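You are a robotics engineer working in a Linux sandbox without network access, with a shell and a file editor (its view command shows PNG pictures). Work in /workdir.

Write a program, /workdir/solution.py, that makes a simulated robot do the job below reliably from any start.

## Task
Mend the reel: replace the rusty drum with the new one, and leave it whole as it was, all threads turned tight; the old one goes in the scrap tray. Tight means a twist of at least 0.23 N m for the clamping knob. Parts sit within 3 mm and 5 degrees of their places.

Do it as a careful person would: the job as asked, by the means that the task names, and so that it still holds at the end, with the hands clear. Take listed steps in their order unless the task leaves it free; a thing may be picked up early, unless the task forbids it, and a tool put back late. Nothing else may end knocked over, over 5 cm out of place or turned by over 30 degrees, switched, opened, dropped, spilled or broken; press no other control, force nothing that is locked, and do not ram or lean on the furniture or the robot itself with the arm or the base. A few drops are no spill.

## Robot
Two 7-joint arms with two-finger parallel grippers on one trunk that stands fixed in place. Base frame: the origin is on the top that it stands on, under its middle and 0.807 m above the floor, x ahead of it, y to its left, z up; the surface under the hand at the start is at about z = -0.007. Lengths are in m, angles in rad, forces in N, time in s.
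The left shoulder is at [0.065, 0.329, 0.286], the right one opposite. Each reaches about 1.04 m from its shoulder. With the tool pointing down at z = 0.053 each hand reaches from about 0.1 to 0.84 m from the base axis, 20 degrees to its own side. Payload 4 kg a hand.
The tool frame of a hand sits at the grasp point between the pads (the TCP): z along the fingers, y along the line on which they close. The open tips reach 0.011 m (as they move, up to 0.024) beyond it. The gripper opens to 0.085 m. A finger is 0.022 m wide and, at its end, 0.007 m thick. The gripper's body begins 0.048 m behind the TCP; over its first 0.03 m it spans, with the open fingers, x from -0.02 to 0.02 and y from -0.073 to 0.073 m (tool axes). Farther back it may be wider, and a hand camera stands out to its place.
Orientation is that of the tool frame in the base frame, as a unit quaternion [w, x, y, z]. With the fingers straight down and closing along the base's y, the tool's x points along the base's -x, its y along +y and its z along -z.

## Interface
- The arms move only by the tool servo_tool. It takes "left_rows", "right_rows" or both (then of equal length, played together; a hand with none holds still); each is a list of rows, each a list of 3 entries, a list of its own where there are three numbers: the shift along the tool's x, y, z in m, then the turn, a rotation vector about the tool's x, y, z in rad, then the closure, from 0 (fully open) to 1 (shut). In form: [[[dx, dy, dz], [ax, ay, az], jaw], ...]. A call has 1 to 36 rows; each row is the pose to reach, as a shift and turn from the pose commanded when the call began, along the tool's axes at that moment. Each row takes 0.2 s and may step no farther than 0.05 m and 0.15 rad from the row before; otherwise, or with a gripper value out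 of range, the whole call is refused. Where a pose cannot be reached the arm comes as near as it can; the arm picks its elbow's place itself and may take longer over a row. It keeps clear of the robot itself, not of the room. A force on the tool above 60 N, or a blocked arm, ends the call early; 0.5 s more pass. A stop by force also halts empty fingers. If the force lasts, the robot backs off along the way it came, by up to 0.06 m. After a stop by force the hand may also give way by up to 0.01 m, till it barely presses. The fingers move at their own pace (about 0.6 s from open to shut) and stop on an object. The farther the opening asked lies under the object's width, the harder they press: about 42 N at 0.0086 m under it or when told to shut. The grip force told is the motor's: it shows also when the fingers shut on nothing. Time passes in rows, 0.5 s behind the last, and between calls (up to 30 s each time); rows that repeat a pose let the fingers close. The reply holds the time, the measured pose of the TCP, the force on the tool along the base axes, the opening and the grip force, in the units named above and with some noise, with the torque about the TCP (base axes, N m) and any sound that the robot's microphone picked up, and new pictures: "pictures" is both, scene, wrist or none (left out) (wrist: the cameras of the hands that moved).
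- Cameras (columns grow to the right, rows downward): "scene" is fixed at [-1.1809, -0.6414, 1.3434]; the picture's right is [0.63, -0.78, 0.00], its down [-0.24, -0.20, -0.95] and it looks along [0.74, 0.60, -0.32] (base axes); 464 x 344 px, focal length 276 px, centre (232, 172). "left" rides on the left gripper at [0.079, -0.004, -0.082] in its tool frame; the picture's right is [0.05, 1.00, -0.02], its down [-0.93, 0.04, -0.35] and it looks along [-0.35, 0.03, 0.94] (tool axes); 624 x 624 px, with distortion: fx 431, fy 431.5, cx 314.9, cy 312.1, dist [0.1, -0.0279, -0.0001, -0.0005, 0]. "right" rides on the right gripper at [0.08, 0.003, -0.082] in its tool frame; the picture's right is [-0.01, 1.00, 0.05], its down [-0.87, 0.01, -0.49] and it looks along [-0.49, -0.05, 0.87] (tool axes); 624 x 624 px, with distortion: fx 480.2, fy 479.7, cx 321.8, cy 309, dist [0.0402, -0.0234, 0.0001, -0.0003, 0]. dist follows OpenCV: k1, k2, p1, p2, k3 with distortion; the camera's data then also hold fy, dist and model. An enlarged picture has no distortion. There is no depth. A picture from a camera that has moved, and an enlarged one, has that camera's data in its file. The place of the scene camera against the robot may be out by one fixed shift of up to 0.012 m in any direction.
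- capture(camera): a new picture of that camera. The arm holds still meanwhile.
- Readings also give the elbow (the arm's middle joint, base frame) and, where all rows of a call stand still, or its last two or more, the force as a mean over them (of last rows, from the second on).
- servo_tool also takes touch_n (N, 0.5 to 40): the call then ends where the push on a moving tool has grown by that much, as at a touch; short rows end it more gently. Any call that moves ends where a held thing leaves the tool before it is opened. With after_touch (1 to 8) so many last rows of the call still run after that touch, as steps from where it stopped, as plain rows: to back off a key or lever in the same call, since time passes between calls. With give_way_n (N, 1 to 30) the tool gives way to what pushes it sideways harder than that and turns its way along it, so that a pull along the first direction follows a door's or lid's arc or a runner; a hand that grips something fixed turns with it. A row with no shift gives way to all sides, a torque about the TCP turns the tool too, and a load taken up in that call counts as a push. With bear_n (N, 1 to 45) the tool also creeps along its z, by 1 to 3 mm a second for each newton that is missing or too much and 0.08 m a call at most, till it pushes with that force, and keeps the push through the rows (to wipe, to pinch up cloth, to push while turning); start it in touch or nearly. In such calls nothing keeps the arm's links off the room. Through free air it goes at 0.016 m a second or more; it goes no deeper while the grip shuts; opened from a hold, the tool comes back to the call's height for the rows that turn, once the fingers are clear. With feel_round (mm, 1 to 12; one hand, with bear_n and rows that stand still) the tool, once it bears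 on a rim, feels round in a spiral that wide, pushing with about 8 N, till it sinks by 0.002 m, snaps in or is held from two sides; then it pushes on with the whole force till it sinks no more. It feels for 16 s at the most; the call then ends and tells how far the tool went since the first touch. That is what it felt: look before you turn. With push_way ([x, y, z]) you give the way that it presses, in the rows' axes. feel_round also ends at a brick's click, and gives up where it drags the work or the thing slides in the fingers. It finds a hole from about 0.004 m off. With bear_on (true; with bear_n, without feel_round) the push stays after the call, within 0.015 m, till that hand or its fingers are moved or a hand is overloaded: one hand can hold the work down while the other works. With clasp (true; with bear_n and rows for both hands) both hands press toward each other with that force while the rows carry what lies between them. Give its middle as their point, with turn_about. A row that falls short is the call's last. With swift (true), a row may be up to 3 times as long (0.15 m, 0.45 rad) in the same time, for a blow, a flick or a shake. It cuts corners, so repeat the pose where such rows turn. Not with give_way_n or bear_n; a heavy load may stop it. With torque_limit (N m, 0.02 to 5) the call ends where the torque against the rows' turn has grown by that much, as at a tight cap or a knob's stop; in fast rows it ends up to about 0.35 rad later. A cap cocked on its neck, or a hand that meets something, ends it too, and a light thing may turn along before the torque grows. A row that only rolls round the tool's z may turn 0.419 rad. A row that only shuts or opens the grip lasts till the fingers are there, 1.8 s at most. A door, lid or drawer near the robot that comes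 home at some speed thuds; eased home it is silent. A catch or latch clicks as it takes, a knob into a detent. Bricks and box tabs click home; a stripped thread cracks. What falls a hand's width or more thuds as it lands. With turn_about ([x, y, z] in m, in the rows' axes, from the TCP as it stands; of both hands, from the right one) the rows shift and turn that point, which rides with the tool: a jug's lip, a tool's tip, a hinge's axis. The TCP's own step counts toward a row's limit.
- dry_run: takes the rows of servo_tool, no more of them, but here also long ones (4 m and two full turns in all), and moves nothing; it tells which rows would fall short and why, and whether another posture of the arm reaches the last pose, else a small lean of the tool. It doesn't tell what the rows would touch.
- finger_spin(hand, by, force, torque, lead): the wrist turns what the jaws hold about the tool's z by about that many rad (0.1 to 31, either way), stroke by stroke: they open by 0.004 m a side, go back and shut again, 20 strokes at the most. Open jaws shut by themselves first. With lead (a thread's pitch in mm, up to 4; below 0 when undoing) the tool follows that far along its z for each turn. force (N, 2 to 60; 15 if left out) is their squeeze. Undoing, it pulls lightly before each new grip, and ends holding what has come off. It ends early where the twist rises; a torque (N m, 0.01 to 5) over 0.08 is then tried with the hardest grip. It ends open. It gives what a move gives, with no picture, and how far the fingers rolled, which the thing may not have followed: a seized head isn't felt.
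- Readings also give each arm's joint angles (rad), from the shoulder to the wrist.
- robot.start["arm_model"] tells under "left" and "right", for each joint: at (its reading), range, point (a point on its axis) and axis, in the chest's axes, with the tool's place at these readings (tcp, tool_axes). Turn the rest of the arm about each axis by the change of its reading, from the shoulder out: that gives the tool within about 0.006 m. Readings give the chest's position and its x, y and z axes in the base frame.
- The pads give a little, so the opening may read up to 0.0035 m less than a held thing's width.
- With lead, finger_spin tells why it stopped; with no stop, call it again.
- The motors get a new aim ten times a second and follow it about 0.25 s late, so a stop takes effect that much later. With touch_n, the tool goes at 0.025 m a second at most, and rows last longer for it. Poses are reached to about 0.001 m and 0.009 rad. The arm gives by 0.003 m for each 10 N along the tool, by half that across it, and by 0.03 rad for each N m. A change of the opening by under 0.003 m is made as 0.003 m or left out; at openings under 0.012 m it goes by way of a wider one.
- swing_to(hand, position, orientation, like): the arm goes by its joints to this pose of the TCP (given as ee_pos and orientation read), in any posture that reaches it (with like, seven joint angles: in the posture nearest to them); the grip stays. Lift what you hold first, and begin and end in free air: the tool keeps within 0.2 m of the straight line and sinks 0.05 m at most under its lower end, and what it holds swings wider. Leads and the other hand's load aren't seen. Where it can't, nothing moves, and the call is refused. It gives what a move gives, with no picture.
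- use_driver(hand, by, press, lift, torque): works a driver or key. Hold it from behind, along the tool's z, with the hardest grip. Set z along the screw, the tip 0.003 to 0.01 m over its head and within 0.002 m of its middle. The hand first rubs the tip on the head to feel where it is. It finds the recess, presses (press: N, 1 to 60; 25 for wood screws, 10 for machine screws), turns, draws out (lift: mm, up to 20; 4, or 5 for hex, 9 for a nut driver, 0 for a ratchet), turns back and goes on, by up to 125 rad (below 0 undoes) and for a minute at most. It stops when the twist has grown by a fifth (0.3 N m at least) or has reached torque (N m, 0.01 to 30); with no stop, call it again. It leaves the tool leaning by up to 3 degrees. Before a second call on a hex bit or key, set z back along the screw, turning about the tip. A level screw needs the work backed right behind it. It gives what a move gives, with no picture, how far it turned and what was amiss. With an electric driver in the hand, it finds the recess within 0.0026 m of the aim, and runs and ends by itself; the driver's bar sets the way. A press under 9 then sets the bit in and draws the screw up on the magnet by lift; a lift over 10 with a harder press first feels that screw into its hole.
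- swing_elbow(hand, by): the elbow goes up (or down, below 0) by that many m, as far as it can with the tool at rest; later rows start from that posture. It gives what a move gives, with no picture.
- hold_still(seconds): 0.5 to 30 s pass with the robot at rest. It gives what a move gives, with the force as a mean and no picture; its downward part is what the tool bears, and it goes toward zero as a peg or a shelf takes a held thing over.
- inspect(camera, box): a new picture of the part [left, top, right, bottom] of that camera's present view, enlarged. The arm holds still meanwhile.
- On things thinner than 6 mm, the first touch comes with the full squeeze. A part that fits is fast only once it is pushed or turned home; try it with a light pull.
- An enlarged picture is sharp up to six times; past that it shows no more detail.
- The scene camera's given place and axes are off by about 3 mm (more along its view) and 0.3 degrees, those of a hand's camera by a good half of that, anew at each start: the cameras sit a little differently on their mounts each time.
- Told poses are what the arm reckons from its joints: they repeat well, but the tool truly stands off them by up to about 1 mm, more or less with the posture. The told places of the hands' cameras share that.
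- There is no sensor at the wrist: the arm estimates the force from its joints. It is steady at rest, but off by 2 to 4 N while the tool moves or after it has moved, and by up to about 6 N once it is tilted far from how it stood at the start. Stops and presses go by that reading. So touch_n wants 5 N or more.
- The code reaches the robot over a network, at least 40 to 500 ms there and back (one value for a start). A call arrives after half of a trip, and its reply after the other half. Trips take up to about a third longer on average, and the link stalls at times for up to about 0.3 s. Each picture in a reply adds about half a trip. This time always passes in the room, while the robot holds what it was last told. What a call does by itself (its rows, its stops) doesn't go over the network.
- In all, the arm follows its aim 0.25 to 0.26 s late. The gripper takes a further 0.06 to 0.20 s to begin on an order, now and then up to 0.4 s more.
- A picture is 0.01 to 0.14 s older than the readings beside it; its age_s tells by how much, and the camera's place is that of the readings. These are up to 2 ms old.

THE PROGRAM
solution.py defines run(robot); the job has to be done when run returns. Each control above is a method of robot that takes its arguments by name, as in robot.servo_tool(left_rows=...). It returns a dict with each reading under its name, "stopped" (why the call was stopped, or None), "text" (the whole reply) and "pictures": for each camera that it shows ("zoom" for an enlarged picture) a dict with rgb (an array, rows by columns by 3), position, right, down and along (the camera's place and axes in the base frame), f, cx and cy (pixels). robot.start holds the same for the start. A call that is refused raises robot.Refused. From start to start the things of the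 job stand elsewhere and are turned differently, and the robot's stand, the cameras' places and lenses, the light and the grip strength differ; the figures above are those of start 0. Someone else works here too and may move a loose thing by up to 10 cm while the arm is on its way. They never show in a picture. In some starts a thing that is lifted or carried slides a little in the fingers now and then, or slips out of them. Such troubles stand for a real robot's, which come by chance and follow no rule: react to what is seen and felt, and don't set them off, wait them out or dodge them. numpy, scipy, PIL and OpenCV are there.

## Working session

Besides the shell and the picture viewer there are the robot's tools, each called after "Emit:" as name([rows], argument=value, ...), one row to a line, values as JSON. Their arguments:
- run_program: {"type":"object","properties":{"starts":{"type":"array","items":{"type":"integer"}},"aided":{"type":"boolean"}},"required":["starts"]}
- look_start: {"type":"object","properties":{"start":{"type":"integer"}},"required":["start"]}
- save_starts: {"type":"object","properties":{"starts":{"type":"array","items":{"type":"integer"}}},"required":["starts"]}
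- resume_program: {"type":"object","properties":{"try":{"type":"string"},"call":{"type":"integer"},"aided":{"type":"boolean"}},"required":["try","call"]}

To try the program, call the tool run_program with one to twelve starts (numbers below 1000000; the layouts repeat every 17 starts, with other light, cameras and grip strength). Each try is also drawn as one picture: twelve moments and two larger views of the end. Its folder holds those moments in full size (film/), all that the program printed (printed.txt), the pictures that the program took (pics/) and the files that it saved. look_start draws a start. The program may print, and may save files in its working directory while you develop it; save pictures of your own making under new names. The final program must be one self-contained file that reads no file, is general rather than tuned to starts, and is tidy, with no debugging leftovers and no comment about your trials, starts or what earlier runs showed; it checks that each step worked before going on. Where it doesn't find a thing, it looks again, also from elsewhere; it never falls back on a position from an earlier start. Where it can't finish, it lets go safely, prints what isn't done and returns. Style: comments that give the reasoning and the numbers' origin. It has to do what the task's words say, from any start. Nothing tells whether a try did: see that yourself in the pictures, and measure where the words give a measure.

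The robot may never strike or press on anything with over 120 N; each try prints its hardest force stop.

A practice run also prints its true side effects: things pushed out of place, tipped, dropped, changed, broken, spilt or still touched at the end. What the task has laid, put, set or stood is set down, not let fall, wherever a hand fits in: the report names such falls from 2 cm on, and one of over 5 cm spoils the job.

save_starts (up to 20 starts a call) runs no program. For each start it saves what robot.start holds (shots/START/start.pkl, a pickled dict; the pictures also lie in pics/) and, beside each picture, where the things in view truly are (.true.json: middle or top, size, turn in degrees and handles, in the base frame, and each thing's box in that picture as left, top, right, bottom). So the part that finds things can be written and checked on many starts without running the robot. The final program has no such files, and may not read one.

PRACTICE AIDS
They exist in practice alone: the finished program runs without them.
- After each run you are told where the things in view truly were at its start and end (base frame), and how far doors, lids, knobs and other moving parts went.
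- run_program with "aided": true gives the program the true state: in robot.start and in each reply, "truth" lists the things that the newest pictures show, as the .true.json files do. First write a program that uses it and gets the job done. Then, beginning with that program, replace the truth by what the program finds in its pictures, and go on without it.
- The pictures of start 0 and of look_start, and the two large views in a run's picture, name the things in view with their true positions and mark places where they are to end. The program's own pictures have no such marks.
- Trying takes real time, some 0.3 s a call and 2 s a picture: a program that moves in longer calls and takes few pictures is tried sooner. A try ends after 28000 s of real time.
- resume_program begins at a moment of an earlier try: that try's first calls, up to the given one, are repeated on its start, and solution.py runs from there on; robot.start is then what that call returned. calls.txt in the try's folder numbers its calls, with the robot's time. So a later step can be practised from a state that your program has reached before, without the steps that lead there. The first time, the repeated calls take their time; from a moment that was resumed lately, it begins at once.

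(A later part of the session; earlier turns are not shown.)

```bash
cd /workdir && python3 -c "
import pickle,json
for s in range(17):
    d=pickle.load(open(f'shots/{s}/start.pkl','rb'))
    print('==',s,d['left_ee_pos'],d['left_orientation'],d['right_ee_pos'],d['right_orientation'], d['chest position'])
    for c in ['scene','left','right']:
        p=d['pictures'][c]; print('   ',c,p['position'],p['along'],p['f'],p['rgb'].shape)
    T={}
    for c in ['scene','left','right']:
        for t in json.load(open(f'shots/{s}/pics/000_{c}.true.json'))['things']: T[t['name']]=t
    for n,t in T.items():
        if 'size' in t: print('     ',n,t.get('centre',t.get('top')),t['size'],t['yaw'],t.get('foot_top_z'))
"
```

```text
== 0 [0.3791, 0.3892, 0.3484] [0.0, -0.001, 1.0, 0.001] [0.3767, -0.004, 0.2443] [0.0, 0.001, 1.0, 0.0] [0.0001, -0.0, 0.2857]
    scene [-1.1809 -0.6414  1.3434] [ 0.7369  0.598  -0.3152] 275.7 (344, 464, 3)
    left [0.2994 0.3848 0.4281] [ 0.3516  0.0363 -0.9355] 431.0 (624, 624, 3)
    right [ 2.968e-01 -3.000e-04  3.260e-01] [ 0.4941 -0.0475 -0.8681] 480.2 (624, 624, 3)
      reel frame [0.186, 0.057, 0.029] [0.167, 0.102, 0.071] -72.0 [-0.007, 0.065]
      new drum [0.205, -0.121, 0.009] [0.053, 0.053, 0.016] 140.0 [0.001, 0.017]
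      strap spool [0.186, 0.057, 0.03] [0.092, 0.092, 0.033] -72.0 [0.013, 0.046]
      side plate [0.186, 0.057, 0.048] [0.146, 0.049, 0.003] -72.0 [0.047, 0.05]
      reel scrap [0.251, 0.337, -0.003] [0.153, 0.128] -113.0 None
      reel leaflet [0.529, 0.03, 0.261] [0.42, 0.193, 0.265] -90.0 [0.128, 0.394]
      leaflet riser [0.511, 0.031, 0.061] [0.5, 0.22, 0.135] -90.0 [-0.007, 0.128]
      reel parts board [0.253, -0.233, 0.002] [0.246, 0.207, 0.018] -89.0 [-0.007, 0.011]
      scrap tray [0.251, 0.337, 0.008] [0.159, 0.134, 0.029] -113.0 [-0.007, 0.022]
      heavy hole punch [0.541, 0.463, 0.044] [0.321, 0.301, 0.101] -90.0 [-0.007, 0.094]
      postage label printer [0.562, -0.342, 0.04] [0.122, 0.207, 0.094] -90.0 [-0.007, 0.087]
== 1 [0.4549, 0.0674, 0.2855] [0.0, 0.0, 1.0, 0.0] [0.3977, -0.2302, 0.2518] [0.0, 0.0, 1.0, 0.0] [-0.0001, -0.0, 0.2858]
    scene [-0.1013  0.0136  0.7888] [ 0.3531  0.0816 -0.932 ] 192.6 (344, 464, 3)
    left [0.372  0.0678 0.3676] [ 0.4806 -0.058  -0.8751] 480.8 (624, 624, 3)
    right [ 0.3192 -0.2296  0.334 ] [ 0.4334  0.0299 -0.9007] 408.5 (624, 624, 3)
      reel frame [0.217, -0.054, 0.034] [0.162, 0.099, 0.069] -111.0 [0.0, 0.069]
      new drum [0.355, -0.241, 0.015] [0.051, 0.051, 0.015] 124.0 [0.007, 0.022]
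      strap spool [0.217, -0.054, 0.035] [0.09, 0.09, 0.032] -111.0 [0.019, 0.051]
      side plate [0.217, -0.054, 0.053] [0.141, 0.048, 0.003] -111.0 [0.052, 0.054]
      clamping knob [0.217, -0.054, 0.063] [0.032, 0.032, 0.017] 2.0 [0.055, 0.072]
      reel scrap [0.281, 0.229, 0.004] [0.138, 0.122] -90.0 None
      reel leaflet [0.633, -0.023, 0.267] [0.42, 0.193, 0.265] -87.0 [0.135, 0.4]
      leaflet riser [0.615, -0.024, 0.067] [0.5, 0.22, 0.135] -87.0 [0.0, 0.135]
      reel parts board [0.345, -0.311, 0.008] [0.238, 0.2, 0.017] -106.0 [0.0, 0.017]
      postage label printer [0.625, -0.363, 0.044] [0.117, 0.198, 0.09] -88.0 [0.0, 0.089]
      scrap tray [0.281, 0.229, 0.014] [0.144, 0.128, 0.029] -90.0 [0.0, 0.029]
== 2 [0.3682, 0.075, 0.351] [0.0, 0.001, 1.0, 0.0] [0.3702, -0.2724, 0.2624] [0.0, 0.0, 1.0, 0.0] [0.0001, 0.0001, 0.2858]
    scene [-0.0946 -0.013   0.7936] [ 0.4244 -0.0851 -0.9015] 202.5 (344, 464, 3)
    left [0.286  0.0793 0.4361] [ 0.4217 -0.0042 -0.9068] 505.1 (624, 624, 3)
    right [ 0.293  -0.2768  0.3489] [ 0.4452 -0.0644 -0.8931] 466.1 (624, 624, 3)
      reel frame [0.199, -0.031, 0.031] [0.161, 0.099, 0.069] -97.0 [-0.004, 0.065]
      new drum [0.335, -0.355, 0.011] [0.051, 0.051, 0.015] -67.0 [0.004, 0.019]
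      strap spool [0.199, -0.031, 0.031] [0.089, 0.089, 0.032] -97.0 [0.015, 0.047]
      side plate [0.199, -0.031, 0.049] [0.14, 0.047, 0.003] -97.0 [0.048, 0.051]
      clamping knob [0.199, -0.031, 0.06] [0.032, 0.032, 0.017] 113.0 [0.051, 0.069]
      reel scrap [0.207, 0.227, 0.001] [0.141, 0.124] -102.0 None
      reel parts board [0.344, -0.349, 0.005] [0.237, 0.199, 0.017] -76.0 [-0.004, 0.013]
      reel leaflet [0.587, -0.042, 0.264] [0.42, 0.193, 0.265] -87.0 [0.131, 0.397]
      postage label printer [0.593, -0.376, 0.043] [0.122, 0.207, 0.094] -87.0 [-0.004, 0.09]
      leaflet riser [0.568, -0.043, 0.064] [0.5, 0.22, 0.135] -87.0 [-0.004, 0.131]
      scrap tray [0.207, 0.227, 0.011] [0.147, 0.13, 0.03] -102.0 [-0.004, 0.026]
      alkaline battery [0.03, -0.205, 0.003] [0.05, 0.013, 0.013] -26.0 [-0.004, 0.01]
== 3 [0.3957, 0.4948, 0.3205] [0.001, 0.0, 1.0, 0.001] [0.3723, 0.0552, 0.2737] [0.001, 0.0, 1.0, 0.001] [0.0002, 0.0001, 0.2859]
    scene [-1.2278 -0.8703  1.5264] [ 0.675   0.6557 -0.3382] 317.5 (344, 464, 3)
    left [0.3154 0.4949 0.4048] [ 0.5043 -0.0359 -0.8628] 398.5 (624, 624, 3)
    right [0.2889 0.0522 0.3592] [ 0.4468 -0.0329 -0.894 ] 448.9 (624, 624, 3)
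      reel frame [0.393, 0.246, 0.03] [0.162, 0.099, 0.069] -98.0 [-0.004, 0.065]
      new drum [0.245, -0.011, 0.011] [0.051, 0.051, 0.015] 14.0 [0.003, 0.018]
      strap spool [0.393, 0.246, 0.031] [0.089, 0.089, 0.032] -98.0 [0.015, 0.047]
      side plate [0.393, 0.246, 0.049] [0.141, 0.048, 0.003] -98.0 [0.047, 0.05]
      clamping knob [0.393, 0.246, 0.059] [0.032, 0.032, 0.017] -98.0 [0.05, 0.067]
      reel scrap [0.326, 0.498, 0.0] [0.135, 0.127] -97.0 None
      reel leaflet [0.602, 0.219, 0.263] [0.42, 0.193, 0.265] -93.0 [0.131, 0.396]
      reel parts board [0.261, -0.043, 0.004] [0.238, 0.2, 0.017] -94.0 [-0.004, 0.013]
      leaflet riser [0.583, 0.221, 0.063] [0.5, 0.22, 0.135] -93.0 [-0.004, 0.131]
      scrap tray [0.326, 0.498, 0.01] [0.14, 0.133, 0.029] -97.0 [-0.004, 0.025]
      postage label printer [0.574, -0.146, 0.041] [0.118, 0.201, 0.091] -95.0 [-0.004, 0.086]
== 4 [0.4136, 0.2015, 0.3457] [0.0, -0.001, 1.0, 0.0] [0.4312, -0.1591, 0.2667] [0.0, -0.001, 1.0, 0.0] [0.0, -0.0, 0.2857]
    scene [-0.435  -0.8903  1.1501] [ 0.5373  0.7622 -0.361 ] 198.0 (344, 464, 3)
    left [0.3379 0.2032 0.4264] [ 0.4592  0.059  -0.8863] 502.3 (624, 624, 3)
    right [ 0.357  -0.1608  0.3488] [ 0.4974  0.0451 -0.8664] 397.0 (624, 624, 3)
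      reel frame [0.202, 0.009, 0.029] [0.165, 0.101, 0.07] -78.0 [-0.007, 0.064]
      new drum [0.23, -0.27, 0.009] [0.052, 0.052, 0.016] -144.0 [0.001, 0.017]
      strap spool [0.202, 0.009, 0.029] [0.091, 0.091, 0.033] -78.0 [0.013, 0.046]
      side plate [0.202, 0.009, 0.048] [0.143, 0.048, 0.003] -78.0 [0.046, 0.049]
      reel scrap [0.264, 0.299, -0.003] [0.154, 0.131] -107.0 None
      reel leaflet [0.61, -0.011, 0.261] [0.42, 0.193, 0.265] -94.0 [0.128, 0.394]
      leaflet riser [0.592, -0.01, 0.061] [0.5, 0.22, 0.135] -94.0 [-0.007, 0.128]
      reel parts board [0.278, -0.28, 0.002] [0.242, 0.204, 0.017] -108.0 [-0.007, 0.011]
      postage label printer [0.625, -0.355, 0.04] [0.122, 0.206, 0.093] -87.0 [-0.007, 0.087]
      scrap tray [0.264, 0.299, 0.006] [0.16, 0.137, 0.026] -107.0 [-0.007, 0.019]
      heavy hole punch [0.561, 0.448, 0.045] [0.326, 0.306, 0.103] -87.0 [-0.007, 0.096]
== 5 [0.4394, 0.1352, 0.2801] [0.0, 0.0, 1.0, 0.0] [0.4414, -0.3173, 0.3008] [0.001, 0.0, 1.0, 0.0] [0.0001, 0.0002, 0.286]
    scene [-1.6354 -1.6099  1.4281] [ 0.6663  0.7068 -0.2376] 413.1 (344, 464, 3)
    left [0.3607 0.1294 0.3618] [ 4.668e-01  6.000e-04 -8.844e-01] 456.8 (624, 624, 3)
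    right [ 0.3678 -0.3177  0.3823] [ 0.4332  0.0497 -0.9   ] 450.6 (624, 624, 3)
      reel frame [0.318, -0.041, 0.027] [0.159, 0.097, 0.068] -52.0 [-0.007, 0.061]
      new drum [0.316, -0.299, 0.008] [0.051, 0.051, 0.015] 56.0 [0.0, 0.015]
      strap spool [0.318, -0.041, 0.028] [0.088, 0.088, 0.032] -52.0 [0.012, 0.044]
      side plate [0.318, -0.041, 0.045] [0.139, 0.047, 0.003] -52.0 [0.044, 0.047]
      clamping knob [0.318, -0.041, 0.055] [0.032, 0.032, 0.017] -52.0 [0.047, 0.064]
      reel scrap [0.232, 0.204, -0.003] [0.149, 0.125] -73.0 None
      reel leaflet [0.578, -0.079, 0.261] [0.42, 0.193, 0.265] -86.0 [0.128, 0.393]
      leaflet riser [0.559, -0.08, 0.06] [0.5, 0.22, 0.135] -86.0 [-0.007, 0.128]
      reel parts board [0.284, -0.335, 0.001] [0.234, 0.197, 0.017] -85.0 [-0.007, 0.01]
      scrap tray [0.232, 0.204, 0.006] [0.155, 0.131, 0.027] -73.0 [-0.007, 0.02]
      postage label printer [0.643, -0.441, 0.039] [0.121, 0.205, 0.093] -87.0 [-0.007, 0.086]
      heavy hole punch [0.569, 0.361, 0.043] [0.317, 0.298, 0.1] -87.0 [-0.007, 0.093]
      postage label printer plug [0.802, -0.512, 0.162] [0.036, 0.038, 0.051] -87.0 [0.143, 0.181]
== 6 [0.4505, 0.0933, 0.2556] [0.0, 0.0, 1.0, 0.0] [0.408, -0.3593, 0.3365] [0.001, 0.002, 1.0, 0.001] [0.0, 0.0, 0.2857]
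    scene [-0.8414 -0.6328  1.2667] [ 0.7344  0.5684 -0.3709] 215.4 (344, 464, 3)
    left [0.3694 0.0895 0.3341] [ 0.3978 -0.004  -0.9175] 487.1 (624, 624, 3)
    right [ 0.3277 -0.3566  0.4184] [ 0.3634  0.0054 -0.9316] 408.5 (624, 624, 3)
      reel frame [0.264, -0.072, 0.031] [0.163, 0.1, 0.07] -64.0 [-0.003, 0.066]
      new drum [0.251, -0.354, 0.012] [0.052, 0.052, 0.015] -57.0 [0.004, 0.02]
      strap spool [0.264, -0.072, 0.032] [0.09, 0.09, 0.033] -64.0 [0.016, 0.048]
      side plate [0.264, -0.072, 0.05] [0.142, 0.048, 0.003] -64.0 [0.049, 0.052]
      reel scrap [0.305, 0.206, 0.0] [0.134, 0.118] -104.0 None
      reel leaflet [0.612, -0.065, 0.264] [0.42, 0.193, 0.265] -93.0 [0.132, 0.397]
      leaflet riser [0.593, -0.064, 0.064] [0.5, 0.22, 0.135] -93.0 [-0.003, 0.132]
      scrap tray [0.305, 0.206, 0.01] [0.139, 0.124, 0.027] -104.0 [-0.003, 0.023]
      reel parts board [0.278, -0.332, 0.005] [0.24, 0.201, 0.017] -114.0 [-0.003, 0.014]
      postage label printer [0.605, -0.411, 0.043] [0.121, 0.206, 0.093] -93.0 [-0.003, 0.09]
      postage label printer plug [0.755, -0.499, 0.166] [0.036, 0.038, 0.051] -93.0 [0.147, 0.185]
      heavy hole punch [0.619, 0.394, 0.047] [0.321, 0.301, 0.101] -93.0 [-0.003, 0.098]
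== 7 [0.3896, 0.5643, 0.3158] [0.001, 0.001, 1.0, 0.001] [0.3705, 0.0658, 0.2739] [0.0, 0.0, 1.0, 0.0] [-0.0001, 0.0, 0.2857]
    scene [-0.0949  0.023   0.7956] [ 0.4326  0.153  -0.8885] 219.9 (344, 464, 3)
    left [0.3131 0.5591 0.395 ] [ 0.4679  0.0337 -0.8832] 455.1 (624, 624, 3)
    right [0.2869 0.0694 0.3598] [ 0.4847  0.0242 -0.8744] 487.4 (624, 624, 3)
      reel frame [0.272, 0.27, 0.029] [0.166, 0.102, 0.071] -95.0 [-0.006, 0.065]
      new drum [0.221, -0.056, 0.009] [0.053, 0.053, 0.016] 120.0 [0.002, 0.017]
      strap spool [0.272, 0.27, 0.03] [0.092, 0.092, 0.033] -95.0 [0.013, 0.047]
      side plate [0.272, 0.27, 0.049] [0.145, 0.049, 0.003] -95.0 [0.047, 0.05]
      clamping knob [0.272, 0.27, 0.059] [0.033, 0.033, 0.018] -95.0 [0.05, 0.068]
      reel scrap [0.325, 0.513, -0.002] [0.151, 0.125] -90.0 None
      reel leaflet [0.598, 0.175, 0.261] [0.42, 0.193, 0.265] -98.0 [0.129, 0.394]
      leaflet riser [0.58, 0.177, 0.061] [0.5, 0.22, 0.135] -98.0 [-0.006, 0.129]
      scrap tray [0.325, 0.513, 0.008] [0.157, 0.131, 0.029] -90.0 [-0.006, 0.022]
      reel parts board [0.293, -0.09, 0.003] [0.245, 0.205, 0.018] -96.0 [-0.006, 0.011]
      alkaline battery [0.095, 0.12, 0.0] [0.05, 0.013, 0.013] -47.0 [-0.006, 0.007]
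      postage label printer [0.592, -0.16, 0.038] [0.115, 0.194, 0.088] -95.0 [-0.006, 0.082]
== 8 [0.3695, 0.0714, 0.3479] [0.0, 0.0, 1.0, 0.001] [0.3821, -0.2557, 0.3483] [0.0, 0.0, 1.0, 0.0] [-0.0001, 0.0001, 0.2859]
    scene [-0.755  -0.5923  1.488 ] [ 0.667   0.5877 -0.458 ] 212.1 (344, 464, 3)
    left [0.2857 0.0725 0.4322] [ 0.3681 -0.0238 -0.9295] 452.6 (624, 624, 3)
    right [ 0.3002 -0.2537  0.4335] [ 0.4866 -0.0579 -0.8717] 489.1 (624, 624, 3)
      reel frame [0.179, -0.03, 0.028] [0.163, 0.1, 0.07] -88.0 [-0.007, 0.062]
      strap spool [0.179, -0.03, 0.028] [0.09, 0.09, 0.033] -88.0 [0.012, 0.045]
      side plate [0.179, -0.03, 0.047] [0.142, 0.048, 0.003] -88.0 [0.045, 0.048]
      reel scrap [0.299, 0.214, -0.003] [0.137, 0.133] -98.0 None
      reel leaflet [0.561, -0.087, 0.26] [0.42, 0.193, 0.265] -96.0 [0.128, 0.393]
      leaflet riser [0.542, -0.085, 0.06] [0.5, 0.22, 0.135] -96.0 [-0.007, 0.128]
      reel parts board [0.251, -0.334, 0.001] [0.239, 0.201, 0.017] -78.0 [-0.007, 0.01]
      scrap tray [0.299, 0.214, 0.006] [0.142, 0.139, 0.026] -98.0 [-0.007, 0.019]
      postage label printer [0.57, -0.43, 0.038] [0.117, 0.198, 0.089] -94.0 [-0.007, 0.082]
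== 9 [0.3734, 0.3357, 0.1814] [0.0, -0.001, 1.0, 0.0] [0.3071, -0.2174, 0.3505] [0.0, 0.0, 1.0, 0.0] [-0.0001, 0.0, 0.2859]
    scene [-9.770e-02  1.000e-04  7.902e-01] [ 0.3843  0.0013 -0.9232] 183.4 (344, 464, 3)
    left [0.2948 0.3339 0.2662] [ 0.382  -0.0403 -0.9233] 413.9 (624, 624, 3)
    right [ 0.2306 -0.2219  0.4339] [ 0.3995  0.0432 -0.9157] 472.1 (624, 624, 3)
      reel frame [0.248, -0.044, 0.033] [0.16, 0.098, 0.068] -67.0 [-0.001, 0.067]
      new drum [0.218, -0.324, 0.014] [0.051, 0.051, 0.015] -32.0 [0.007, 0.022]
      strap spool [0.248, -0.044, 0.034] [0.088, 0.088, 0.032] -67.0 [0.018, 0.05]
      side plate [0.248, -0.044, 0.052] [0.139, 0.047, 0.003] -67.0 [0.05, 0.053]
      clamping knob [0.248, -0.044, 0.063] [0.032, 0.032, 0.017] -17.0 [0.055, 0.072]
      reel scrap [0.167, 0.159, 0.003] [0.14, 0.13] -87.0 None
      heavy hole punch [0.496, 0.362, 0.05] [0.323, 0.303, 0.102] -89.0 [-0.001, 0.101]
      reel leaflet [0.551, -0.106, 0.267] [0.42, 0.193, 0.265] -96.0 [0.134, 0.399]
      scrap tray [0.167, 0.159, 0.013] [0.146, 0.136, 0.028] -87.0 [-0.001, 0.027]
      leaflet riser [0.533, -0.104, 0.067] [0.5, 0.22, 0.135] -96.0 [-0.001, 0.134]
      reel parts board [0.259, -0.335, 0.008] [0.235, 0.198, 0.017] -86.0 [-0.001, 0.016]
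== 10 [0.3539, 0.4126, 0.349] [0.0, 0.002, 1.0, 0.001] [0.374, 0.0369, 0.3037] [0.001, 0.0, 1.0, 0.001] [-0.0001, 0.0, 0.2859]
    scene [-0.1036  0.0372  0.7943] [ 0.3694  0.2433 -0.8969] 224.6 (344, 464, 3)
    left [0.2757 0.4176 0.4341] [ 0.405  -0.0678 -0.9118] 465.7 (624, 624, 3)
    right [0.2999 0.0366 0.3872] [ 0.479   0.0254 -0.8774] 480.3 (624, 624, 3)
      reel frame [0.308, 0.295, 0.027] [0.169, 0.103, 0.072] -118.0 [-0.009, 0.063]
      new drum [0.345, 0.146, 0.007] [0.054, 0.054, 0.016] 0.0 [-0.001, 0.015]
      strap spool [0.308, 0.295, 0.028] [0.093, 0.093, 0.034] -118.0 [0.011, 0.044]
      side plate [0.308, 0.295, 0.046] [0.147, 0.05, 0.003] -118.0 [0.045, 0.048]
      clamping knob [0.308, 0.295, 0.058] [0.034, 0.034, 0.018] 68.0 [0.049, 0.066]
      reel leaflet [0.545, 0.29, 0.258] [0.42, 0.193, 0.265] -85.0 [0.126, 0.391]
      reel parts board [0.302, 0.033, 0.0] [0.248, 0.208, 0.018] -89.0 [-0.009, 0.009]
      leaflet riser [0.526, 0.288, 0.058] [0.5, 0.22, 0.135] -85.0 [-0.009, 0.126]
      postage label printer [0.591, -0.067, 0.038] [0.123, 0.209, 0.094] -84.0 [-0.009, 0.085]
      scrap tray [0.182, 0.502, 0.005] [0.15, 0.124, 0.029] -63.0 [-0.009, 0.019]
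      postage label printer plug [0.752, -0.131, 0.16] [0.036, 0.038, 0.051] -84.0 [0.141, 0.179]
== 11 [0.3683, 0.0762, 0.3387] [0.0, 0.0, 1.0, 0.0] [0.3649, -0.2795, 0.345] [0.001, -0.002, 1.0, -0.002] [0.0, 0.0002, 0.2859]
    scene [-1.1111 -0.4182  1.3568] [ 0.798   0.4718 -0.3751] 231.9 (344, 464, 3)
    left [0.286  0.0735 0.4235] [ 0.3837 -0.0224 -0.9232] 457.9 (624, 624, 3)
    right [ 0.2829 -0.2742  0.43  ] [ 0.4298 -0.0355 -0.9022] 451.7 (624, 624, 3)
      reel frame [0.225, -0.021, 0.025] [0.16, 0.098, 0.068] -86.0 [-0.009, 0.059]
      new drum [0.206, -0.38, 0.006] [0.051, 0.051, 0.015] -45.0 [-0.001, 0.014]
      strap spool [0.225, -0.021, 0.026] [0.088, 0.088, 0.032] -86.0 [0.01, 0.042]
      side plate [0.225, -0.021, 0.044] [0.139, 0.047, 0.003] -86.0 [0.043, 0.045]
      clamping knob [0.225, -0.021, 0.054] [0.032, 0.032, 0.017] -86.0 [0.045, 0.062]
      reel scrap [0.248, 0.178, -0.005] [0.155, 0.124] -113.0 None
      reel leaflet [0.594, -0.134, 0.259] [0.42, 0.193, 0.265] -99.0 [0.126, 0.391]
      leaflet riser [0.576, -0.131, 0.059] [0.5, 0.22, 0.135] -99.0 [-0.009, 0.126]
      scrap tray [0.248, 0.178, 0.005] [0.162, 0.13, 0.027] -113.0 [-0.009, 0.018]
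      reel parts board [0.263, -0.375, 0.0] [0.235, 0.198, 0.017] -83.0 [-0.009, 0.008]
      postage label printer [0.57, -0.469, 0.035] [0.116, 0.196, 0.089] -92.0 [-0.009, 0.08]
== 12 [0.3647, 0.0917, 0.3552] [0.0, 0.0, 1.0, -0.001] [0.3303, -0.1795, 0.3176] [0.0, 0.0, 1.0, 0.0] [-0.0001, 0.0, 0.2858]
    scene [-0.0978  0.0161  0.7917] [ 0.3934  0.1011 -0.9138] 196.6 (344, 464, 3)
    left [0.2886 0.0856 0.4388] [ 0.4069  0.0655 -0.9111] 430.9 (624, 624, 3)
    right [ 0.2573 -0.1764  0.399 ] [ 0.3577 -0.0526 -0.9324] 512.2 (624, 624, 3)
      reel frame [0.25, -0.054, 0.034] [0.162, 0.099, 0.069] -55.0 [0.0, 0.069]
      new drum [0.25, -0.242, 0.015] [0.051, 0.051, 0.015] -163.0 [0.007, 0.023]
      strap spool [0.25, -0.054, 0.035] [0.09, 0.09, 0.032] -55.0 [0.019, 0.051]
      side plate [0.25, -0.054, 0.053] [0.141, 0.048, 0.003] -55.0 [0.052, 0.055]
      clamping knob [0.25, -0.054, 0.064] [0.032, 0.032, 0.017] -180.0 [0.055, 0.073]
      reel scrap [0.239, 0.249, 0.004] [0.15, 0.125] -85.0 None
      reel leaflet [0.552, -0.101, 0.267] [0.42, 0.193, 0.265] -99.0 [0.135, 0.4]
      leaflet riser [0.534, -0.098, 0.067] [0.5, 0.22, 0.135] -99.0 [0.0, 0.135]
      reel parts board [0.24, -0.32, 0.008] [0.238, 0.2, 0.017] -105.0 [0.0, 0.017]
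      scrap tray [0.239, 0.249, 0.015] [0.156, 0.131, 0.03] -85.0 [0.0, 0.03]
== 13 [0.4125, 0.4719, 0.3408] [0.0, 0.0, 1.0, 0.0] [0.3756, 0.0221, 0.284] [-0.001, 0.0, 1.0, -0.001] [-0.0, -0.0001, 0.2858]
    scene [-1.0023 -0.5353  1.4615] [ 0.6973  0.6106 -0.3755] 263.4 (344, 464, 3)
    left [0.3294 0.4702 0.4258] [ 0.4903  0.0631 -0.8693] 464.6 (624, 624, 3)
    right [0.2994 0.0203 0.3685] [ 0.3877  0.0103 -0.9217] 402.4 (624, 624, 3)
      reel frame [0.287, 0.272, 0.027] [0.161, 0.098, 0.069] -135.0 [-0.007, 0.062]
      new drum [0.267, -0.012, 0.008] [0.051, 0.051, 0.015] 144.0 [0.0, 0.016]
      strap spool [0.287, 0.272, 0.028] [0.089, 0.089, 0.032] -135.0 [0.012, 0.044]
      side plate [0.287, 0.272, 0.046] [0.14, 0.047, 0.003] -135.0 [0.044, 0.047]
      reel leaflet [0.61, 0.19, 0.26] [0.42, 0.193, 0.265] -103.0 [0.128, 0.393]
      reel parts board [0.276, -0.059, 0.001] [0.236, 0.199, 0.017] -89.0 [-0.007, 0.01]
      leaflet riser [0.592, 0.195, 0.06] [0.5, 0.22, 0.135] -103.0 [-0.007, 0.128]
      scrap tray [0.272, 0.496, 0.007] [0.149, 0.138, 0.028] -91.0 [-0.007, 0.021]
      postage label printer [0.579, -0.161, 0.039] [0.12, 0.203, 0.092] -96.0 [-0.007, 0.085]
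      heavy hole punch [0.635, 0.643, 0.044] [0.323, 0.303, 0.102] -96.0 [-0.007, 0.094]
== 14 [0.4062, 0.4408, 0.3483] [-0.001, 0.0, 1.0, -0.001] [0.3705, 0.0653, 0.3294] [-0.001, -0.001, 1.0, 0.001] [-0.0, -0.0, 0.2858]
    scene [-1.4643 -0.7226  1.3772] [ 0.7351  0.6189 -0.2767] 334.3 (344, 464, 3)
    left [0.3256 0.441  0.4327] [ 0.4561 -0.0351 -0.8893] 427.1 (624, 624, 3)
    right [0.2933 0.0709 0.4157] [ 0.4422 -0.0599 -0.8949] 409.3 (624, 624, 3)
      reel frame [0.23, 0.354, 0.027] [0.167, 0.102, 0.071] -80.0 [-0.009, 0.062]
      new drum [0.197, 0.049, 0.007] [0.053, 0.053, 0.016] 107.0 [-0.001, 0.015]
      strap spool [0.23, 0.354, 0.027] [0.092, 0.092, 0.033] -80.0 [0.011, 0.044]
      side plate [0.23, 0.354, 0.046] [0.145, 0.049, 0.003] -80.0 [0.045, 0.048]
      reel scrap [0.285, 0.554, -0.005] [0.141, 0.129] -104.0 None
      reel leaflet [0.607, 0.253, 0.259] [0.42, 0.193, 0.265] -90.0 [0.126, 0.391]
      leaflet riser [0.588, 0.253, 0.058] [0.5, 0.22, 0.135] -90.0 [-0.009, 0.126]
      reel parts board [0.23, 0.031, 0.0] [0.246, 0.206, 0.018] -58.0 [-0.009, 0.009]
      scrap tray [0.285, 0.554, 0.005] [0.147, 0.135, 0.029] -104.0 [-0.009, 0.02]
      postage label printer [0.56, -0.107, 0.037] [0.12, 0.203, 0.092] -92.0 [-0.009, 0.083]
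== 15 [0.3642, 0.2573, 0.1814] [0.001, 0.001, 1.0, 0.0] [0.3604, -0.2858, 0.2486] [0.001, 0.0, 1.0, 0.0] [0.0, -0.0, 0.2857]
    scene [-0.0899 -0.0057  0.7968] [ 0.4724 -0.038  -0.8805] 190.3 (344, 464, 3)
    left [0.2811 0.2622 0.2641] [ 0.498  -0.0207 -0.867 ] 460.2 (624, 624, 3)
    right [ 0.2875 -0.2871  0.3291] [ 0.3679  0.0373 -0.9291] 482.7 (624, 624, 3)
      reel frame [0.201, -0.037, 0.03] [0.17, 0.104, 0.072] -82.0 [-0.006, 0.066]
      new drum [0.316, -0.27, 0.01] [0.054, 0.054, 0.016] -140.0 [0.002, 0.018]
      strap spool [0.201, -0.037, 0.031] [0.094, 0.094, 0.034] -82.0 [0.014, 0.048]
      side plate [0.201, -0.037, 0.05] [0.148, 0.05, 0.003] -82.0 [0.048, 0.051]
      clamping knob [0.201, -0.037, 0.062] [0.034, 0.034, 0.018] -55.0 [0.053, 0.071]
      reel scrap [0.22, 0.179, -0.002] [0.146, 0.116] -119.0 None
      heavy hole punch [0.481, 0.362, 0.044] [0.316, 0.297, 0.1] -87.0 [-0.006, 0.093]
      scrap tray [0.22, 0.179, 0.007] [0.152, 0.122, 0.028] -119.0 [-0.006, 0.021]
      reel parts board [0.295, -0.295, 0.003] [0.25, 0.21, 0.018] -87.0 [-0.006, 0.012]
      reel leaflet [0.565, -0.078, 0.261] [0.42, 0.193, 0.265] -85.0 [0.129, 0.394]
      leaflet riser [0.547, -0.08, 0.061] [0.5, 0.22, 0.135] -85.0 [-0.006, 0.129]
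== 16 [0.4103, 0.5605, 0.3458] [0.0, 0.0, 1.0, 0.0] [0.3754, 0.0237, 0.338] [0.0, 0.0, 1.0, 0.0] [-0.0, -0.0001, 0.2858]
    scene [-0.5929 -0.3681  1.4335] [ 0.6248  0.6389 -0.4488] 203.9 (344, 464, 3)
    left [0.3347 0.5565 0.4283] [ 0.4003 -0.0344 -0.9157] 413.2 (624, 624, 3)
    right [0.3001 0.0274 0.4203] [ 4.654e-01 -7.000e-04 -8.851e-01] 412.6 (624, 624, 3)
      reel frame [0.253, 0.221, 0.026] [0.158, 0.096, 0.067] -92.0 [-0.007, 0.06]
      new drum [0.315, 0.038, 0.008] [0.05, 0.05, 0.015] 115.0 [0.0, 0.015]
      strap spool [0.253, 0.221, 0.027] [0.087, 0.087, 0.032] -92.0 [0.011, 0.043]
      side plate [0.253, 0.221, 0.045] [0.137, 0.046, 0.003] -92.0 [0.043, 0.046]
      clamping knob [0.253, 0.221, 0.055] [0.032, 0.032, 0.017] -134.0 [0.047, 0.064]
      reel scrap [0.272, 0.441, -0.004] [0.14, 0.119] -97.0 None
      reel leaflet [0.569, 0.17, 0.26] [0.42, 0.193, 0.265] -96.0 [0.128, 0.393]
      leaflet riser [0.55, 0.172, 0.06] [0.5, 0.22, 0.135] -96.0 [-0.007, 0.128]
      reel parts board [0.299, -0.035, 0.001] [0.232, 0.195, 0.017] -96.0 [-0.007, 0.009]
      heavy hole punch [0.578, 0.642, 0.041] [0.307, 0.288, 0.097] -94.0 [-0.007, 0.089]
      scrap tray [0.272, 0.441, 0.006] [0.145, 0.125, 0.026] -97.0 [-0.007, 0.019]
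```

```bash
cd /workdir && python3 -c "
import pickle,json,numpy as np,cv2
ims=[]
for s in range(12):
    d=pickle.load(open(f'shots/{s}/start.pkl','rb'))
    ims.append(cv2.resize(d['pictures']['scene']['rgb'],(464,344)))
im=np.vstack([np.hstack(ims[i:i+4]) for i in (0,4,8)])
cv2.imwrite('/tmp/a.png',im[...,::-1])
"
```

```text
(no output)
```

View /tmp/a.png

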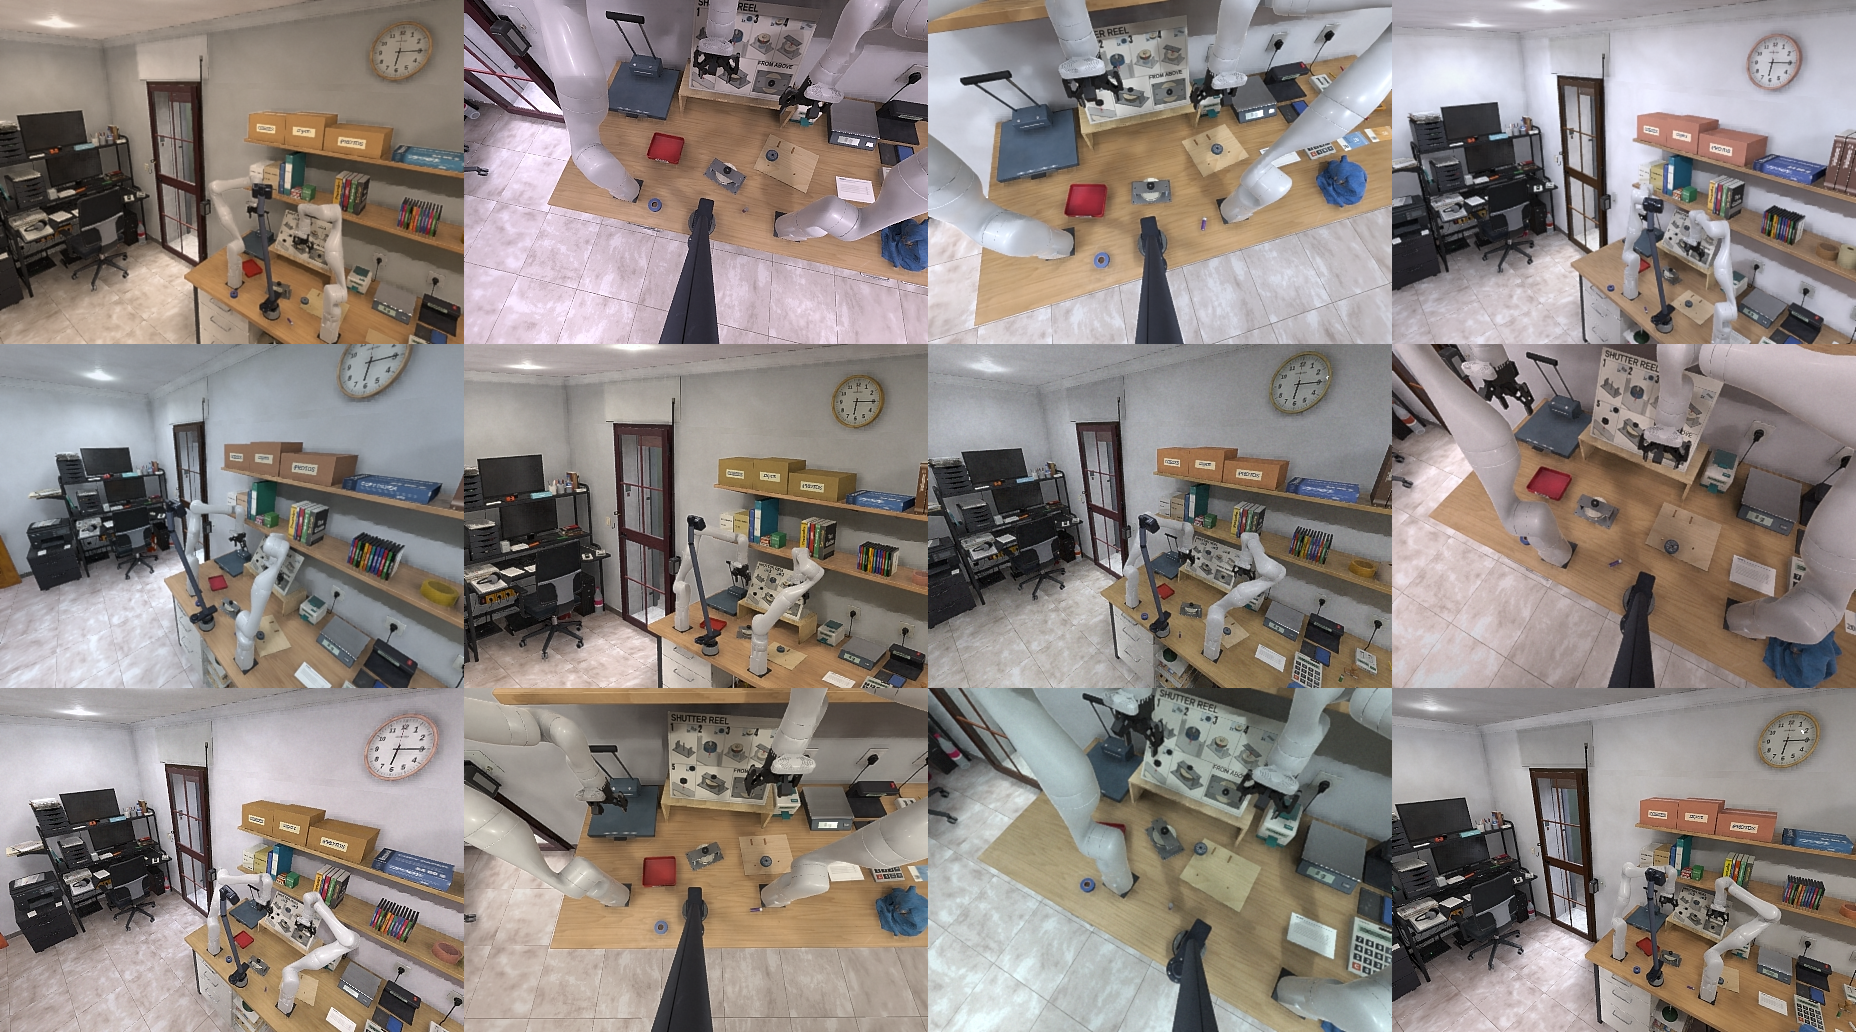

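```bash
mkdir -p /workdir/dev && cd /workdir && cat > dev/base.py <<'EOF'
import numpy as np, cv2, pickle, time
from scipy.spatial.transform import Rotation as Rot

def quat_to_R(q):
    return Rot.from_quat([q[1], q[2], q[3], q[0]]).as_matrix()
def R_to_quat(R):
    q = Rot.from_matrix(R).as_quat(); return [float(q[3]), float(q[0]), float(q[1]), float(q[2])]
def Rz(a): return Rot.from_rotvec([0, 0, a]).as_matrix()
def Ry(a): return Rot.from_rotvec([0, a, 0]).as_matrix()
def Rx(a): return Rot.from_rotvec([a, 0, 0]).as_matrix()
DOWN = np.diag([-1., 1., -1.])
def down(yaw=0., tilt=0.): return Rz(yaw) @ DOWN @ Ry(tilt)

class Arm:
    def __init__(s, robot, hand):
        s.r = robot; s.h = hand; s.last = robot.start; s.sync(); s.jaw = 0.
    def sync(s):
        s.p = s.pos(); s.R = s.rot()
    def pos(s): return np.array(s.last[s.h + '_ee_pos'])
    def rot(s): return quat_to_R(s.last[s.h + '_orientation'])
    def q(s): return np.array(s.last[s.h + '_joint angles'])
    def brief(s):
        l = s.last; h = s.h
        return f"t={l['t']} p={l[h+'_ee_pos']} cmd={np.round(s.p,4).tolist()} rot={np.round(Rot.from_matrix(s.rot()@DOWN.T).as_rotvec(),3).tolist()} F={l[h+'_force']} T={l[h+'_ft_torque']} w={l[h+'_width']} g={l[h+'_finger_force']} stop={l['stopped']} q={l[h+'_joint angles']}"
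    def rows(s, p, R, jaw, step=0.04, astep=0.13):
        d = s.R.T @ (np.array(p) - s.p); rv = Rot.from_matrix(s.R.T @ R).as_rotvec()
        n = max(1, int(np.ceil(max(np.linalg.norm(d) / step, np.linalg.norm(rv) / astep))))
        return [[(d * k / n).tolist(), (rv * k / n).tolist(), jaw] for k in range(1, n + 1)]
    def move(s, p=None, R=None, jaw=None, step=0.04, astep=0.13, hold=0, **kw):
        p = s.p if p is None else np.array(p, float); R = s.R if R is None else R
        if jaw is not None: s.jaw = jaw
        while True:
            rows = s.rows(p, R, s.jaw, step, astep); rows += [rows[-1]] * hold
            part = rows[:36]
            s.last = s.r.servo_tool(**{s.h + '_rows': part}, **kw)
            if s.last['stopped']:
                s.sync(); print('STOP', s.last['stopped']); return s.last
            s.p = s.p + s.R @ np.array(part[-1][0]); s.R = s.R @ Rot.from_rotvec(part[-1][1]).as_matrix()
            if len(rows) <= 36: return s.last
    def cap(s, name=None):
        r = s.r.capture(camera=s.h)
        if name: pickle.dump(dict(r), open(name + '.pkl', 'wb'))
        return r
def truth(robot, *reps):
    T = {}
    for r in (robot.start,) + reps:
        t = r.get('truth')
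        if t is None: continue
        if isinstance(t, dict): t = t.get('things', t)
        for x in t: T[x['name']] = x
    return T
EOF
cat > dev/e1.py <<'EOF'
def run(robot):
    print(robot.start.keys()); print(robot.start['truth'])
    print([a for a in dir(robot)])
    T = truth(robot)
    r = robot.inspect(camera='scene', box=[195, 15, 345, 125]); print(r['text']); print(r.keys())
    L = Arm(robot, 'left'); A = Arm(robot, 'right')
    A.move([0.30,-0.3,0.35]); 
    robot.inspect(camera='scene', box=[195, 15, 345, 125])
    robot.inspect(camera='scene', box=[200, 15, 275, 75])
    robot.inspect(camera='scene', box=[260, 15, 335, 75])
    c = np.array(T['reel frame']['centre'])
    A.move([c[0]+0.06, c[1], 0.2], down(0, 0.4)); print(A.last['text'])
    r = A.cap('a'); print(r['text'], r.keys(), r['truth'])
    A.move([c[0], c[1], 0.11], down(0, 0)); print(A.brief()); A.cap('b')
    robot.inspect(camera='right', box=[160, 40, 460, 340])
    A.move([c[0]-0.03, c[1], 0.10], down(0, -0.5)); print(A.brief()); A.cap('c')
    b = np.array(T['reel parts board']['centre'])
    A.move([c[0], c[1], 0.2], down(0, 0))
    A.move([b[0]+0.06, b[1], 0.2], down(0, 0.3)); print(A.brief()); A.cap('d')
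    d = np.array(T['new drum']['centre'])
    A.move([d[0]+0.02, d[1], 0.06], down(0, 0)); print(A.brief()); A.cap('e')
    print(A.last['text'])
EOF
cat dev/base.py dev/e1.py > solution.py
```

```text
(no output)
```

Emit:
run_program(starts=[9], aided=true)

```text
start 9: the program ran to its end; ended at 14 s after 17 calls; force stops 1, the hardest at 60 N; side effects: none; picture: runs/002_start9/film.png
truly, at the start (base frame, m): reel frame middle [0.248, -0.044, 0.033], turned -67.0 degrees; new drum middle [0.218, -0.324, 0.014], turned -32.0 degrees; strap spool middle [0.248, -0.044, 0.034], turned -67.0 degrees; side plate middle [0.248, -0.044, 0.052], turned -67.0 degrees; clamping knob middle [0.248, -0.044, 0.063], turned -17.0 degrees; reel scrap top [0.167, 0.159, 0.003], turned -87.0 degrees; punch waste drawer middle [0.46, 0.361, 0.011], slid to 0.0 (shut 0.0, open 0.117); punch lever middle [0.554, 0.362, 0.281], turned to -0.0 degrees (shut 0.0, open 60.0); heavy hole punch middle [0.496, 0.362, 0.05], turned -89.0 degrees; punch pins middle [0.565, 0.362, 0.074], slid to -0.0 (shut 0.0, open 0.015); reel leaflet middle [0.551, -0.106, 0.267], turned -96.0 degrees; scrap tray middle [0.167, 0.159, 0.013], turned -87.0 degrees; leaflet riser middle [0.533, -0.104, 0.067], turned -96.0 degrees; reel parts board middle [0.259, -0.335, 0.008], turned -86.0 degrees; postage label printer print button middle [0.499, -0.471, 0.093], slid to -0.0 (shut 0.0, open 0.002); label roll lid middle [0.576, -0.443, 0.097], turned to -0.0 degrees (shut 0.0, open 100.0)
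truly, at the end (base frame, m): reel frame middle [0.248, -0.044, 0.033], turned -67.0 degrees; new drum middle [0.218, -0.324, 0.014], turned -32.0 degrees; strap spool middle [0.248, -0.044, 0.034], turned -67.0 degrees; side plate middle [0.248, -0.044, 0.052], turned -67.0 degrees; clamping knob middle [0.248, -0.044, 0.063], turned -17.0 degrees; reel scrap top [0.167, 0.159, 0.003], turned -87.0 degrees; reel parts board middle [0.259, -0.335, 0.008], turned -86.0 degrees; punch waste drawer middle [0.46, 0.361, 0.011], slid to 0.0 (shut 0.0, open 0.117); punch lever middle [0.554, 0.362, 0.281], turned to -0.0 degrees (shut 0.0, open 60.0); heavy hole punch middle [0.496, 0.362, 0.05], turned -89.0 degrees; punch pins middle [0.565, 0.362, 0.074], slid to -0.0 (shut 0.0, open 0.015); alkaline battery middle [0.003, -0.256, 0.006], turned -84.0 degrees; postage label printer middle [0.53, -0.443, 0.045], turned -89.0 degrees; scrap tray middle [0.167, 0.159, 0.013], turned -87.0 degrees; label roll lid middle [0.576, -0.443, 0.097], turned to -0.0 degrees (shut 0.0, open 100.0); leaflet riser middle [0.533, -0.104, 0.067], turned -96.0 degrees
truly, parts that move: punch waste drawer slides from 0 (shut) to 117 (open) mm: 0 at the start, 0 to 0 on the way, 0 at the end; punch lever turns from 0 (shut) to 60 (open) degrees: -0 at the start, -0 to -0 on the way, -0 at the end; punch pins slides from 0 (shut) to 15 (open) mm: -0 at the start, -0 to -0 on the way, -0 at the end; postage label printer print button slides from 0 (shut) to 2 (open) mm: -0 at the start, -0 to -0 on the way, -0 at the end; label roll lid turns from 0 (shut) to 100 (open) degrees: -0 at the start, -0 to -0 on the way, -0 at the end
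'centre': [0.167, 0.159, 0.013], 'size': [0.146, 0.136, 0.028], 'yaw': -87.0, 'tilt': 0, 'foot_top_z': [-0.001, 0.027]}, {'name': 'alkaline battery', 'centre': [0.003, -0.256, 0.006], 'size': [0.05, 0.013, 0.013], 'yaw': -84.0, 'tilt': 0, 'foot_top_z': [-0.001, 0.012]}, {'name': 'label roll lid', 'centre': [0.576, -0.443, 0.097], 'handles': [[0.53, -0.443, 0.104]], 'moves': 'turns', 'axis': [-0.01, 1.0, 0.0], 'pivot': [0.625, -0.442, 0.1], 'now': -0.0, 'shut_open': [0.0, 100.0]}]
t=5.3 p=[0.2506, -0.0452, 0.1083] cmd=[0.248, -0.044, 0.11] rot=[-0.01, -0.002, -0.006] F=[0.0, -0.6, 1.1] T=[0.07, -0.08, -0.08] w=0.0852 g=0.0 stop=None q=[1.63, 0.504, 0.88, 2.149, -0.567, 0.745, 2.758]
t=6.9 p=[0.2207, -0.0447, 0.0984] cmd=[0.218, -0.044, 0.1] rot=[-0.008, -0.505, -0.012] F=[-0.5, 1.2, 1.1] T=[-0.17, 0.08, -0.03] w=0.0852 g=0.0 stop=None q=[2.335, 0.716, 1.175, 2.375, -0.492, 0.346, 2.271]
STOP stopped in row 8 (right hand): the arm was blocked; the commanded pose is now the measured one
t=11.7 p=[0.3137, -0.3234, 0.1992] cmd=[0.3137, -0.3234, 0.1992] rot=[-0.002, 0.287, -0.004] F=[0.7, 1.1, 0.6] T=[-0.28, 0.06, 0.04] w=0.0852 g=0.1 stop=stopped in row 8 (right hand): the arm was blocked; the commanded pose is now the measured one q=[-0.161, 0.244, -0.215, 2.016, 0.042, 1.173, 3.06]
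t=13.5 p=[0.2535, -0.3235, 0.0878] cmd=[0.238, -0.324, 0.06] rot=[-0.006, 0.058, 0.006] F=[-0.1, -0.5, 0.3] T=[0.05, -0.1, -0.11] w=0.0852 g=0.1 stop=None q=[-0.382, 0.3, -0.503, 2.532, 0.349, 0.426, 2.719]
t: 13.5
left_ee_pos: [0.3734, 0.3357, 0.1814]
left_orientation: [0.0, -0.001, 1.0, 0.0]
left_force: [0.3, 0.3, -0.5]
left_ft_torque: [-0.01, 0.02, 0.2]
left_width: 0.0852
left_finger_force: 0.1
left_joint angles: [-0.951, 0.459, -1.241, 2.082, 0.532, 0.97, 2.564]
left_elbow: [0.1569, 0.4831, 0.6658]
right_ee_pos: [0.2535, -0.3235, 0.0878]
right_orientation: [-0.029, -0.003, 1.0, -0.003]
right_force: [-0.1, -0.5, 0.3]
right_ft_torque: [0.05, -0.1, -0.11]
right_width: 0.0852
right_finger_force: 0.1
right_joint angles: [-0.382, 0.3, -0.503, 2.532, 0.349, 0.426, 2.719]
right_elbow: [0.1699, -0.3808, 0.689]
right hand out of reach, approached as far as the arm can: row 4 (row 4: joint 4 at its end (1 is at the shoulder); short by 0.032 m and 0.052 rad)
right joints allow a turn about the tool's z of: [5.934, -1.92]
chest position: [-0.0001, 0.0, 0.2859]
chest axes: [[1.0, 0.0, 0.0], [0.0, 1.0, 0.0], [0.0, 0.0, 1.0]]
head pan, tilt: [0.003, 1.176]
stops so far: 2, the hardest at 60 N
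```

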